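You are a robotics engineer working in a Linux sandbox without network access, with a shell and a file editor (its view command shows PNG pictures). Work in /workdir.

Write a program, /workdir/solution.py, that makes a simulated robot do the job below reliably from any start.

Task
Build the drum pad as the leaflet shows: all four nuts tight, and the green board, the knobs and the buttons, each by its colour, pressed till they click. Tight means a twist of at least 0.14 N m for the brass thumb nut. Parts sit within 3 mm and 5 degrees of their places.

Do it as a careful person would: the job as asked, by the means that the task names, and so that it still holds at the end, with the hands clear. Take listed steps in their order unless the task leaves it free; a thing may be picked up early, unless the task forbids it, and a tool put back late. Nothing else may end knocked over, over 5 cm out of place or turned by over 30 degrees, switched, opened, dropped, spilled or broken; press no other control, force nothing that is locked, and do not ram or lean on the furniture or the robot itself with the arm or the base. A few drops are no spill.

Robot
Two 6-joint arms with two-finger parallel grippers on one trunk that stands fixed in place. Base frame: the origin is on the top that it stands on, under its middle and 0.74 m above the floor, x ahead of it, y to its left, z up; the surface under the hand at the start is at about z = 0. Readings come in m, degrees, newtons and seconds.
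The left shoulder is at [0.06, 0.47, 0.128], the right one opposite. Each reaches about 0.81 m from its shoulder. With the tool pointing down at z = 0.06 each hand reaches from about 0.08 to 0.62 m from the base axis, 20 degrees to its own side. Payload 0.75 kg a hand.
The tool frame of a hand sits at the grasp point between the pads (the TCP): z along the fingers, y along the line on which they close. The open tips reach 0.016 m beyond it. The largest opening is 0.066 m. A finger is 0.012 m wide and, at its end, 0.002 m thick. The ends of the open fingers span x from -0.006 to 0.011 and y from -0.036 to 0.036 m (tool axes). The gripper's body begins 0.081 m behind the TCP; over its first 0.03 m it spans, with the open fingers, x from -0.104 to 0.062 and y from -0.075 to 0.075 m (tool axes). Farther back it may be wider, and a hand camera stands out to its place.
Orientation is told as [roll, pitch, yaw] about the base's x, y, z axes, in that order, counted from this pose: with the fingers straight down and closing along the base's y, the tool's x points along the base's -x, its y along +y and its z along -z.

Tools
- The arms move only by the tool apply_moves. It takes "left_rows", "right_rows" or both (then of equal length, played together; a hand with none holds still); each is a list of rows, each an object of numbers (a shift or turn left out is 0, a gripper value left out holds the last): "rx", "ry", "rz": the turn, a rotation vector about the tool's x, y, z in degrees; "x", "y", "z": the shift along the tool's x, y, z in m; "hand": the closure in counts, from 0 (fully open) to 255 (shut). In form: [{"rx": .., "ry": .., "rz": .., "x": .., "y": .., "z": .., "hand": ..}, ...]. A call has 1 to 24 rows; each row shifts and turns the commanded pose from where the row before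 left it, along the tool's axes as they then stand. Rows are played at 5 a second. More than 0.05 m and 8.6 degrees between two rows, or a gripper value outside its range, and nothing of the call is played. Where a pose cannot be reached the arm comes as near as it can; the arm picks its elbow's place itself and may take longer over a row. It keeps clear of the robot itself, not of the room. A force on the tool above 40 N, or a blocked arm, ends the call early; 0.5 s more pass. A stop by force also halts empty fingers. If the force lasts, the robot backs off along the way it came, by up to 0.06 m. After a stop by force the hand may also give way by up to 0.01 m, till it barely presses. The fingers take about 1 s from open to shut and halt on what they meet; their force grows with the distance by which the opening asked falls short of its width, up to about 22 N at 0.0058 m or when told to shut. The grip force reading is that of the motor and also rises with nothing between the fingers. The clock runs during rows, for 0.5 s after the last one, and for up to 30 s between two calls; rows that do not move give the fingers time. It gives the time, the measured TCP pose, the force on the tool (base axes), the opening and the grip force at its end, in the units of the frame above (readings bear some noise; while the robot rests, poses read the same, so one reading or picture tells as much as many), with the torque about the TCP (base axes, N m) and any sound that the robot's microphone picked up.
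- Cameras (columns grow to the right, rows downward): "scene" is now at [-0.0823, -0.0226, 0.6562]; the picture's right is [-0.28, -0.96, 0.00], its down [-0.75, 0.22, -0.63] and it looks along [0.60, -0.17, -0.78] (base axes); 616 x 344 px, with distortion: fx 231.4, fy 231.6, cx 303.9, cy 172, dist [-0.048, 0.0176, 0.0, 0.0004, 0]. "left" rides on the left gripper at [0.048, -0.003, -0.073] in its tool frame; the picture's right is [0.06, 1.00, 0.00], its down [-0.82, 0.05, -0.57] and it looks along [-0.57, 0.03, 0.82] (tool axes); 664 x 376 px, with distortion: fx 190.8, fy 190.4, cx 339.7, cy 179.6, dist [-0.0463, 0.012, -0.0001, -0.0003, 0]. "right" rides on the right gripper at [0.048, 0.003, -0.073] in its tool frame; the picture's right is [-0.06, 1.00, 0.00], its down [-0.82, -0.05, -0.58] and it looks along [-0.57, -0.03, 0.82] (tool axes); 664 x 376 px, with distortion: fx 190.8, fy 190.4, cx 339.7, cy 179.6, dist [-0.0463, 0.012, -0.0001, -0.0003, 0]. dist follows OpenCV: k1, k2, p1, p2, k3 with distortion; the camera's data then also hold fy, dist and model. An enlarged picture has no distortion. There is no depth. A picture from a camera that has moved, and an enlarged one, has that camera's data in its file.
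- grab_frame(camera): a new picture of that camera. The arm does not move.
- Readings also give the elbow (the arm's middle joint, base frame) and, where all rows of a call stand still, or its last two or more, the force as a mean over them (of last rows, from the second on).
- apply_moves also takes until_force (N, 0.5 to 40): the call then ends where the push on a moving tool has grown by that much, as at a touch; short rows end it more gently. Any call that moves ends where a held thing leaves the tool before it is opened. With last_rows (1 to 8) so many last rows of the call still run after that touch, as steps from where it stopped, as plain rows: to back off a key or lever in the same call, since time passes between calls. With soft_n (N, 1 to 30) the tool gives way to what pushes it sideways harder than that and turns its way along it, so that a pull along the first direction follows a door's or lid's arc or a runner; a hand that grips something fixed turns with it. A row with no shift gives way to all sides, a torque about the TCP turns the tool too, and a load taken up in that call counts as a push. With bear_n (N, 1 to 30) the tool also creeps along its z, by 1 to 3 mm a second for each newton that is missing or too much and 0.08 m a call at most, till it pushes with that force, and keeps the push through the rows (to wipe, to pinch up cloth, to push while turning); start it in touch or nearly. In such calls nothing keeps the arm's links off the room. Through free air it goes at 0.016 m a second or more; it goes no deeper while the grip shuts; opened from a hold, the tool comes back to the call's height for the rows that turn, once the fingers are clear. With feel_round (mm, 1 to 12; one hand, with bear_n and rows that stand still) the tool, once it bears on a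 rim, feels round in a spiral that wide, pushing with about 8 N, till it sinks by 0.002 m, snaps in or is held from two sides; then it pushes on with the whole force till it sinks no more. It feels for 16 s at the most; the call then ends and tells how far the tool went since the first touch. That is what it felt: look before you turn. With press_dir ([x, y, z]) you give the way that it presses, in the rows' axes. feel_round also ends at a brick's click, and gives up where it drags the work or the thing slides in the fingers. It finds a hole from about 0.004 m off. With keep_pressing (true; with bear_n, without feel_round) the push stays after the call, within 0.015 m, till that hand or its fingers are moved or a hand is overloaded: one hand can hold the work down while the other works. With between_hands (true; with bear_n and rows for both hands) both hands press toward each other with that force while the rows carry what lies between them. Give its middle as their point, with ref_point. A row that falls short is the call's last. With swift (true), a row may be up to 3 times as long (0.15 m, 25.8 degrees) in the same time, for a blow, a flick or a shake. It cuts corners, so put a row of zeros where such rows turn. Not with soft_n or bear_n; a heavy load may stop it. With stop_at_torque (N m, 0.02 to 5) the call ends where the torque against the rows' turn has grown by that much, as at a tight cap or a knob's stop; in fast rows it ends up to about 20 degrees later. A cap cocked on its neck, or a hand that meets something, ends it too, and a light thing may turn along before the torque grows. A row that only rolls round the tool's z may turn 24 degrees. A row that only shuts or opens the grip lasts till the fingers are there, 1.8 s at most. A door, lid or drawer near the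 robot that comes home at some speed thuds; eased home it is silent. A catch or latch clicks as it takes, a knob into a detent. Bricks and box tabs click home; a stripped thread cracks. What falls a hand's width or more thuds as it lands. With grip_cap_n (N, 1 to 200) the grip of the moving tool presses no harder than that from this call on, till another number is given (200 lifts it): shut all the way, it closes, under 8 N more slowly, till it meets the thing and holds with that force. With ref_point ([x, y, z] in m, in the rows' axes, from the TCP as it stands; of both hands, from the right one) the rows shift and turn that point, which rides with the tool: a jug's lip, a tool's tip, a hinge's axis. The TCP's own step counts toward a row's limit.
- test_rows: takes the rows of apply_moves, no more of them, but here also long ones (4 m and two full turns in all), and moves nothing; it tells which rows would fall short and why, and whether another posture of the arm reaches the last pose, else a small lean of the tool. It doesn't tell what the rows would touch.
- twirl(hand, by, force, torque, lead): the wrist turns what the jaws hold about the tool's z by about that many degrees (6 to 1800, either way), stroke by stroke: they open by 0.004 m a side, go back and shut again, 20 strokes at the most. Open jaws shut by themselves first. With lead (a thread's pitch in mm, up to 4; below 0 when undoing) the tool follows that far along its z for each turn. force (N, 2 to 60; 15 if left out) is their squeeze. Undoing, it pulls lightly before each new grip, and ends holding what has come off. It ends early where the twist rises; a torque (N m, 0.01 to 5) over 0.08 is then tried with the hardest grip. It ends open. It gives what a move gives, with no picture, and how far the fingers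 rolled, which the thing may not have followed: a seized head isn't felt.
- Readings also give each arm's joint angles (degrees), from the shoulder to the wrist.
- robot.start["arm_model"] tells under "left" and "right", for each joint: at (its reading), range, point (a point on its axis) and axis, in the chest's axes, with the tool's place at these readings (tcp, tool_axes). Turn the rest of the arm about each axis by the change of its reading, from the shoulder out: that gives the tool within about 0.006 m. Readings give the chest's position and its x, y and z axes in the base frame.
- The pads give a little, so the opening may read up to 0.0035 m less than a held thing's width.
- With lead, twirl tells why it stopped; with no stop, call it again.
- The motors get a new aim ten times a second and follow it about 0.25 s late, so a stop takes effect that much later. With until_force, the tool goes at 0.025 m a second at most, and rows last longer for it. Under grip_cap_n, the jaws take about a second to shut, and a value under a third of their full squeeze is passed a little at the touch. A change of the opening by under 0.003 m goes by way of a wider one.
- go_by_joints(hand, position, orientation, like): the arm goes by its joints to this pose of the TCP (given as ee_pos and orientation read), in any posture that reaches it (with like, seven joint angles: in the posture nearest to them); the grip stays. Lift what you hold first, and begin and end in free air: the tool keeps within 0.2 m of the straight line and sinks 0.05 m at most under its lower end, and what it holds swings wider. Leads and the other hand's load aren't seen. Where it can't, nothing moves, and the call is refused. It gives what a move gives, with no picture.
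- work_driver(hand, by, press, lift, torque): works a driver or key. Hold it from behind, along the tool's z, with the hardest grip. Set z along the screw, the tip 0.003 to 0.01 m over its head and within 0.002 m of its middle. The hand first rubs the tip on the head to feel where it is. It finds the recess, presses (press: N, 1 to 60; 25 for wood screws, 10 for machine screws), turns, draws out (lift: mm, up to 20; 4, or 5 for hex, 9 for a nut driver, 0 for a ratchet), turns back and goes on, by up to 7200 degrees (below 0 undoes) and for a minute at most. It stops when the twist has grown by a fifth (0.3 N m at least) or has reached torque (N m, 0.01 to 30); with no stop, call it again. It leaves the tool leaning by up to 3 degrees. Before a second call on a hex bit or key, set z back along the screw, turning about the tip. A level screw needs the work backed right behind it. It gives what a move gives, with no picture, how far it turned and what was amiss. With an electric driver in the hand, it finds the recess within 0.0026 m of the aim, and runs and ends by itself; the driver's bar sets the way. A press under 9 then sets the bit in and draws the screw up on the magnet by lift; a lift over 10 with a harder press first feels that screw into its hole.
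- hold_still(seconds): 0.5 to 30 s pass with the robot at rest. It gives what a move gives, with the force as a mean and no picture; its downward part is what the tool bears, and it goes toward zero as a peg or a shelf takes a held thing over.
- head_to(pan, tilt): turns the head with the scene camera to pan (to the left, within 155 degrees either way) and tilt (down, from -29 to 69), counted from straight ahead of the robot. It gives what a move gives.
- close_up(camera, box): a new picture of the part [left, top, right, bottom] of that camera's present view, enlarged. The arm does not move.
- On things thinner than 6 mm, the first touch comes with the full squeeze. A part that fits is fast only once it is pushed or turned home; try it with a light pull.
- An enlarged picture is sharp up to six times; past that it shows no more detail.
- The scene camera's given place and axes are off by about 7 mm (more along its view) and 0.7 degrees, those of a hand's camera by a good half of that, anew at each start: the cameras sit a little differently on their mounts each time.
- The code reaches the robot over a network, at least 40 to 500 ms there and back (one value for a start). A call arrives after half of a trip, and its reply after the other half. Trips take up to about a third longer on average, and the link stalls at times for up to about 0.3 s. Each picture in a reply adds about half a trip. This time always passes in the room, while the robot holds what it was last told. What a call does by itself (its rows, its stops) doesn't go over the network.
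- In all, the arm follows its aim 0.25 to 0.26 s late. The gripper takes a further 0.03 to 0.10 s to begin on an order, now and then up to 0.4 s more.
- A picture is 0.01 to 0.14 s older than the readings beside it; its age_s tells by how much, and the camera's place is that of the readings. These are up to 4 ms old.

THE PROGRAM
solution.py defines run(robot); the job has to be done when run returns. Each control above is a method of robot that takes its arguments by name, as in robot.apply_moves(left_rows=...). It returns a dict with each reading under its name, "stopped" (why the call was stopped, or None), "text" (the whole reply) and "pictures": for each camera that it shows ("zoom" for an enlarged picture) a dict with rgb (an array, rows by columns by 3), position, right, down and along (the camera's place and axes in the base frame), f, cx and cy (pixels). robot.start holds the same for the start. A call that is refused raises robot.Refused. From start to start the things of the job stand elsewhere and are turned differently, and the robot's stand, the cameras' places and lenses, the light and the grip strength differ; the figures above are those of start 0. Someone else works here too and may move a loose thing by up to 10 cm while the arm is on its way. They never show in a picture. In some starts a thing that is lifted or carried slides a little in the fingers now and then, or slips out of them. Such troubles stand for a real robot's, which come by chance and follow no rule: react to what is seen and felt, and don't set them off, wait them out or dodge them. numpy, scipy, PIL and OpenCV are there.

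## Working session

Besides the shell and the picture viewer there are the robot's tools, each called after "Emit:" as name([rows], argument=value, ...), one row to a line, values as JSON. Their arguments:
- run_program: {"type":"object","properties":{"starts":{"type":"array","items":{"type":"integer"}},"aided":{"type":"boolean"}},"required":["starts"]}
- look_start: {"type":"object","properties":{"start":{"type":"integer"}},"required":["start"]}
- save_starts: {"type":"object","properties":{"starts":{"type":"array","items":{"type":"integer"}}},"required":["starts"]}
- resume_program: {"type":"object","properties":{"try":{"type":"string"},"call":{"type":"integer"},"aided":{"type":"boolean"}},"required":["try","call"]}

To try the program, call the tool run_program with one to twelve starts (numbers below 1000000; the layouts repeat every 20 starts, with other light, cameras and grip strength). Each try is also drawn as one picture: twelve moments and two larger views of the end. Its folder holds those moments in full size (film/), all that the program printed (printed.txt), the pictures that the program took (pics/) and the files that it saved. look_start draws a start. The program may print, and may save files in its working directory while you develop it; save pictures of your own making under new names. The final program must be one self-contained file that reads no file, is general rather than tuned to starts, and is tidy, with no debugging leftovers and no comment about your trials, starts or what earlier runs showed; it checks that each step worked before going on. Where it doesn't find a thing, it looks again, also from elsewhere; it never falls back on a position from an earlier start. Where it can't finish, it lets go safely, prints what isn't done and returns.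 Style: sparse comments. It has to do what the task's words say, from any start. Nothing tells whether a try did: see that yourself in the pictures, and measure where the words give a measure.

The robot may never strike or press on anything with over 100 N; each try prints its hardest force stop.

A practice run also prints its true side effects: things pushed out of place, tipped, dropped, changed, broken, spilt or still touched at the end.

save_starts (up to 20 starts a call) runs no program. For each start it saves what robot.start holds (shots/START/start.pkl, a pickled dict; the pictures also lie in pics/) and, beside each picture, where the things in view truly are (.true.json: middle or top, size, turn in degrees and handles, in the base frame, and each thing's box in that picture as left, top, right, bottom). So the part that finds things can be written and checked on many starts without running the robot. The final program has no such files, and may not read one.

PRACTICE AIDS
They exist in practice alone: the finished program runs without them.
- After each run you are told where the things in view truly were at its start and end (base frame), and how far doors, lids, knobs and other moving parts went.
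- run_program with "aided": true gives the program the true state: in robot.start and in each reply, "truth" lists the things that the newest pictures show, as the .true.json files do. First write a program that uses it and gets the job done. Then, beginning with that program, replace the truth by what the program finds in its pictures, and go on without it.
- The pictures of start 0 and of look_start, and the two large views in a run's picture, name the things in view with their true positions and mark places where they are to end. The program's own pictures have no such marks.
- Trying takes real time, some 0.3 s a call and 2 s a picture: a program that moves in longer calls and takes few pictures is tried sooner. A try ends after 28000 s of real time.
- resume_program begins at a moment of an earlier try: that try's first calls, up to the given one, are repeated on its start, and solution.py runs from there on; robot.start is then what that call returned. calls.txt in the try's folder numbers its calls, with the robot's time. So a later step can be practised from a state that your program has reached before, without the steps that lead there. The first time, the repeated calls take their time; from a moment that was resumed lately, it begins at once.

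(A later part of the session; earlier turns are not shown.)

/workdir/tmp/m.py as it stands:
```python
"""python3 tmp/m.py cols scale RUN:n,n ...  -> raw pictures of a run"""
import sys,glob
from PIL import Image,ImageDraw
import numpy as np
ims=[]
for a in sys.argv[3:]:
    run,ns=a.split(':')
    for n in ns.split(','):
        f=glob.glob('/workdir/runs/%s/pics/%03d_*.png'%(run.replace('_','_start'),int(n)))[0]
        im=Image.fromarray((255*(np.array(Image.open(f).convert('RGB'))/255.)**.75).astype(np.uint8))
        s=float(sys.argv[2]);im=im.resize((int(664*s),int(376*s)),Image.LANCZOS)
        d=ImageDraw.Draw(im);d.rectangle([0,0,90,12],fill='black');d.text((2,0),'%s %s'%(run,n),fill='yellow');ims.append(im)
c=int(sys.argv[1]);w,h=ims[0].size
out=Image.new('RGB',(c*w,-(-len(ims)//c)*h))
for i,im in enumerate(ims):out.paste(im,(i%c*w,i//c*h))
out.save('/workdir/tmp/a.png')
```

View /workdir/tmp/inside036.png

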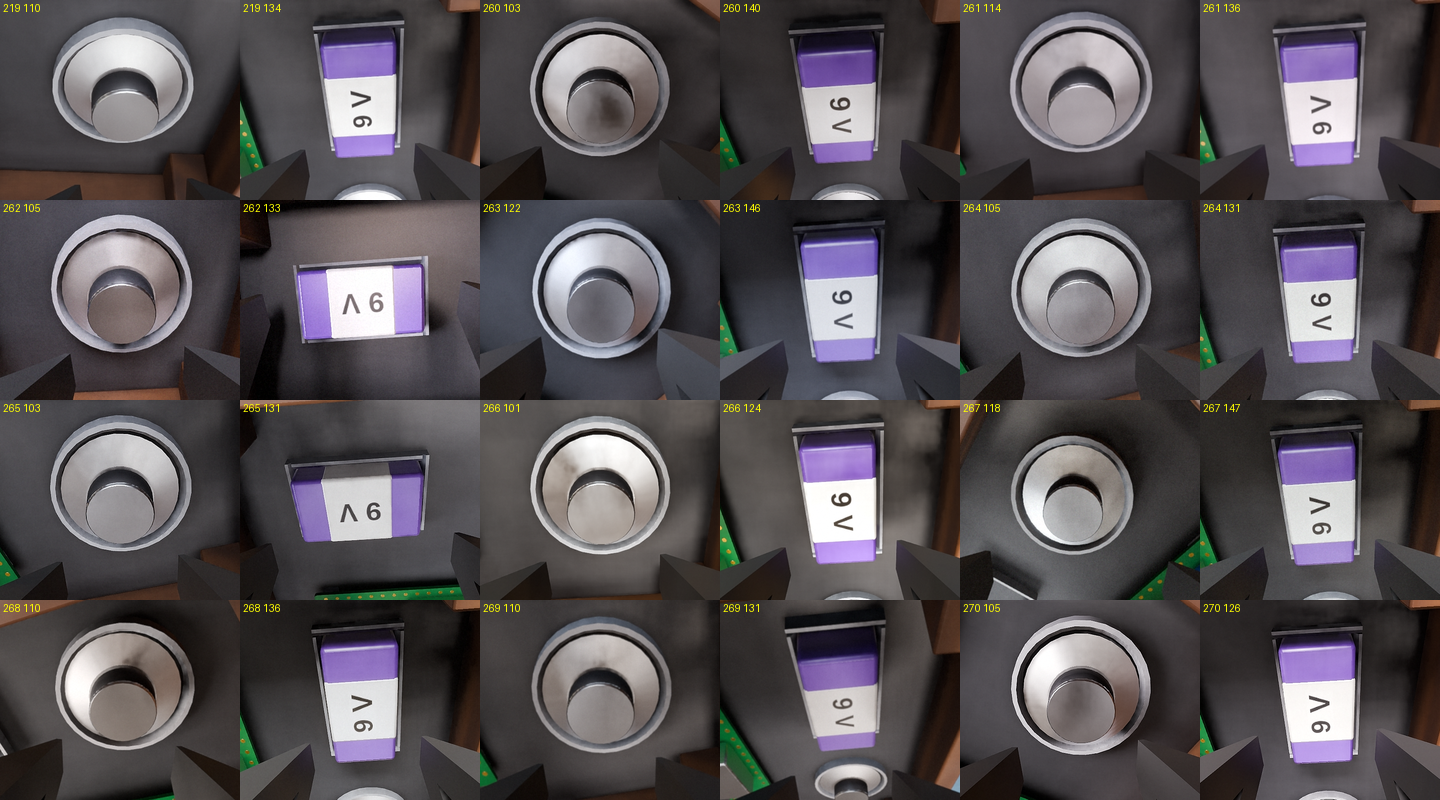

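```bash
cd /workdir; python3 tmp/m.py 4 0.55 036_262:138,144,151,161 036_266:129,133,140,151 036_262:211,213 036_266:185,188 && cp tmp/a.png tmp/plate_slips.png; sed -n 138,150p runs/036_start262/calls.txt | tr '\n' ';'; echo; sed -n 129,140p runs/036_start266/calls.txt | tr '\n' ';'
```

```text
138 208.6 s apply_moves;139 209.7 s apply_moves;140 211.5 s apply_moves;141 211.6 s close_up;142 214.4 s apply_moves;143 214.5 s grab_frame;144 214.7 s close_up;145 216.5 s apply_moves;146 216.6 s close_up;147 218.1 s apply_moves;148 219.3 s apply_moves;149 220.5 s apply_moves;150 221.7 s apply_moves;
129 209.4 s close_up;130 212.9 s apply_moves;131 214.2 s apply_moves;132 215.4 s apply_moves;133 217.3 s apply_moves;134 217.5 s close_up;135 220.2 s apply_moves;136 220.4 s grab_frame;137 220.7 s close_up;138 222.5 s apply_moves;139 222.7 s close_up;140 224.1 s apply_moves;
```

View /workdir/tmp/plate_slips.png

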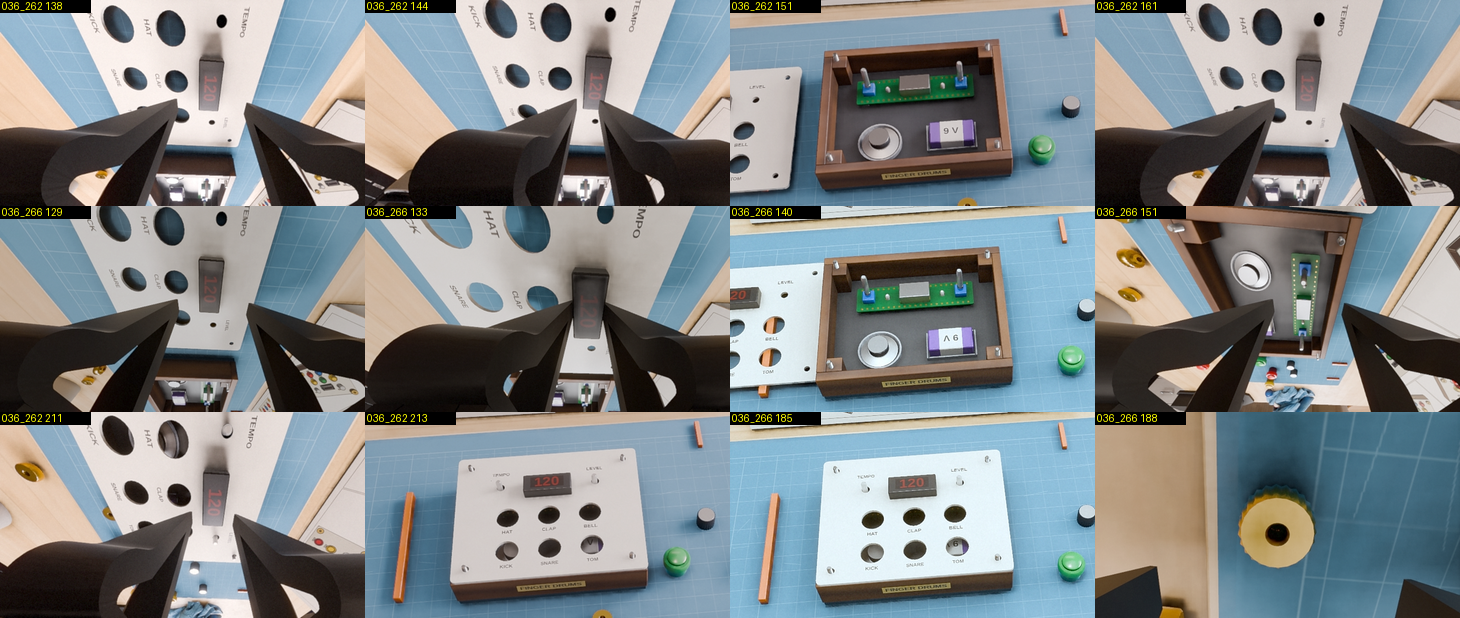

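```bash
cd /workdir; cmp solution.py tmp/solution_036.py && echo "solution.py is the file that ran"; cat runs/036_start*/printed.txt | sort | uniq -c
```

```text
solution.py is the file that ran
     12 The drum pad is built.
      1 loudspeaker: the loudspeaker isn't in its place
      1 top plate: the plate sits badly in the fingers
      2 top plate: the plate slipped out
```

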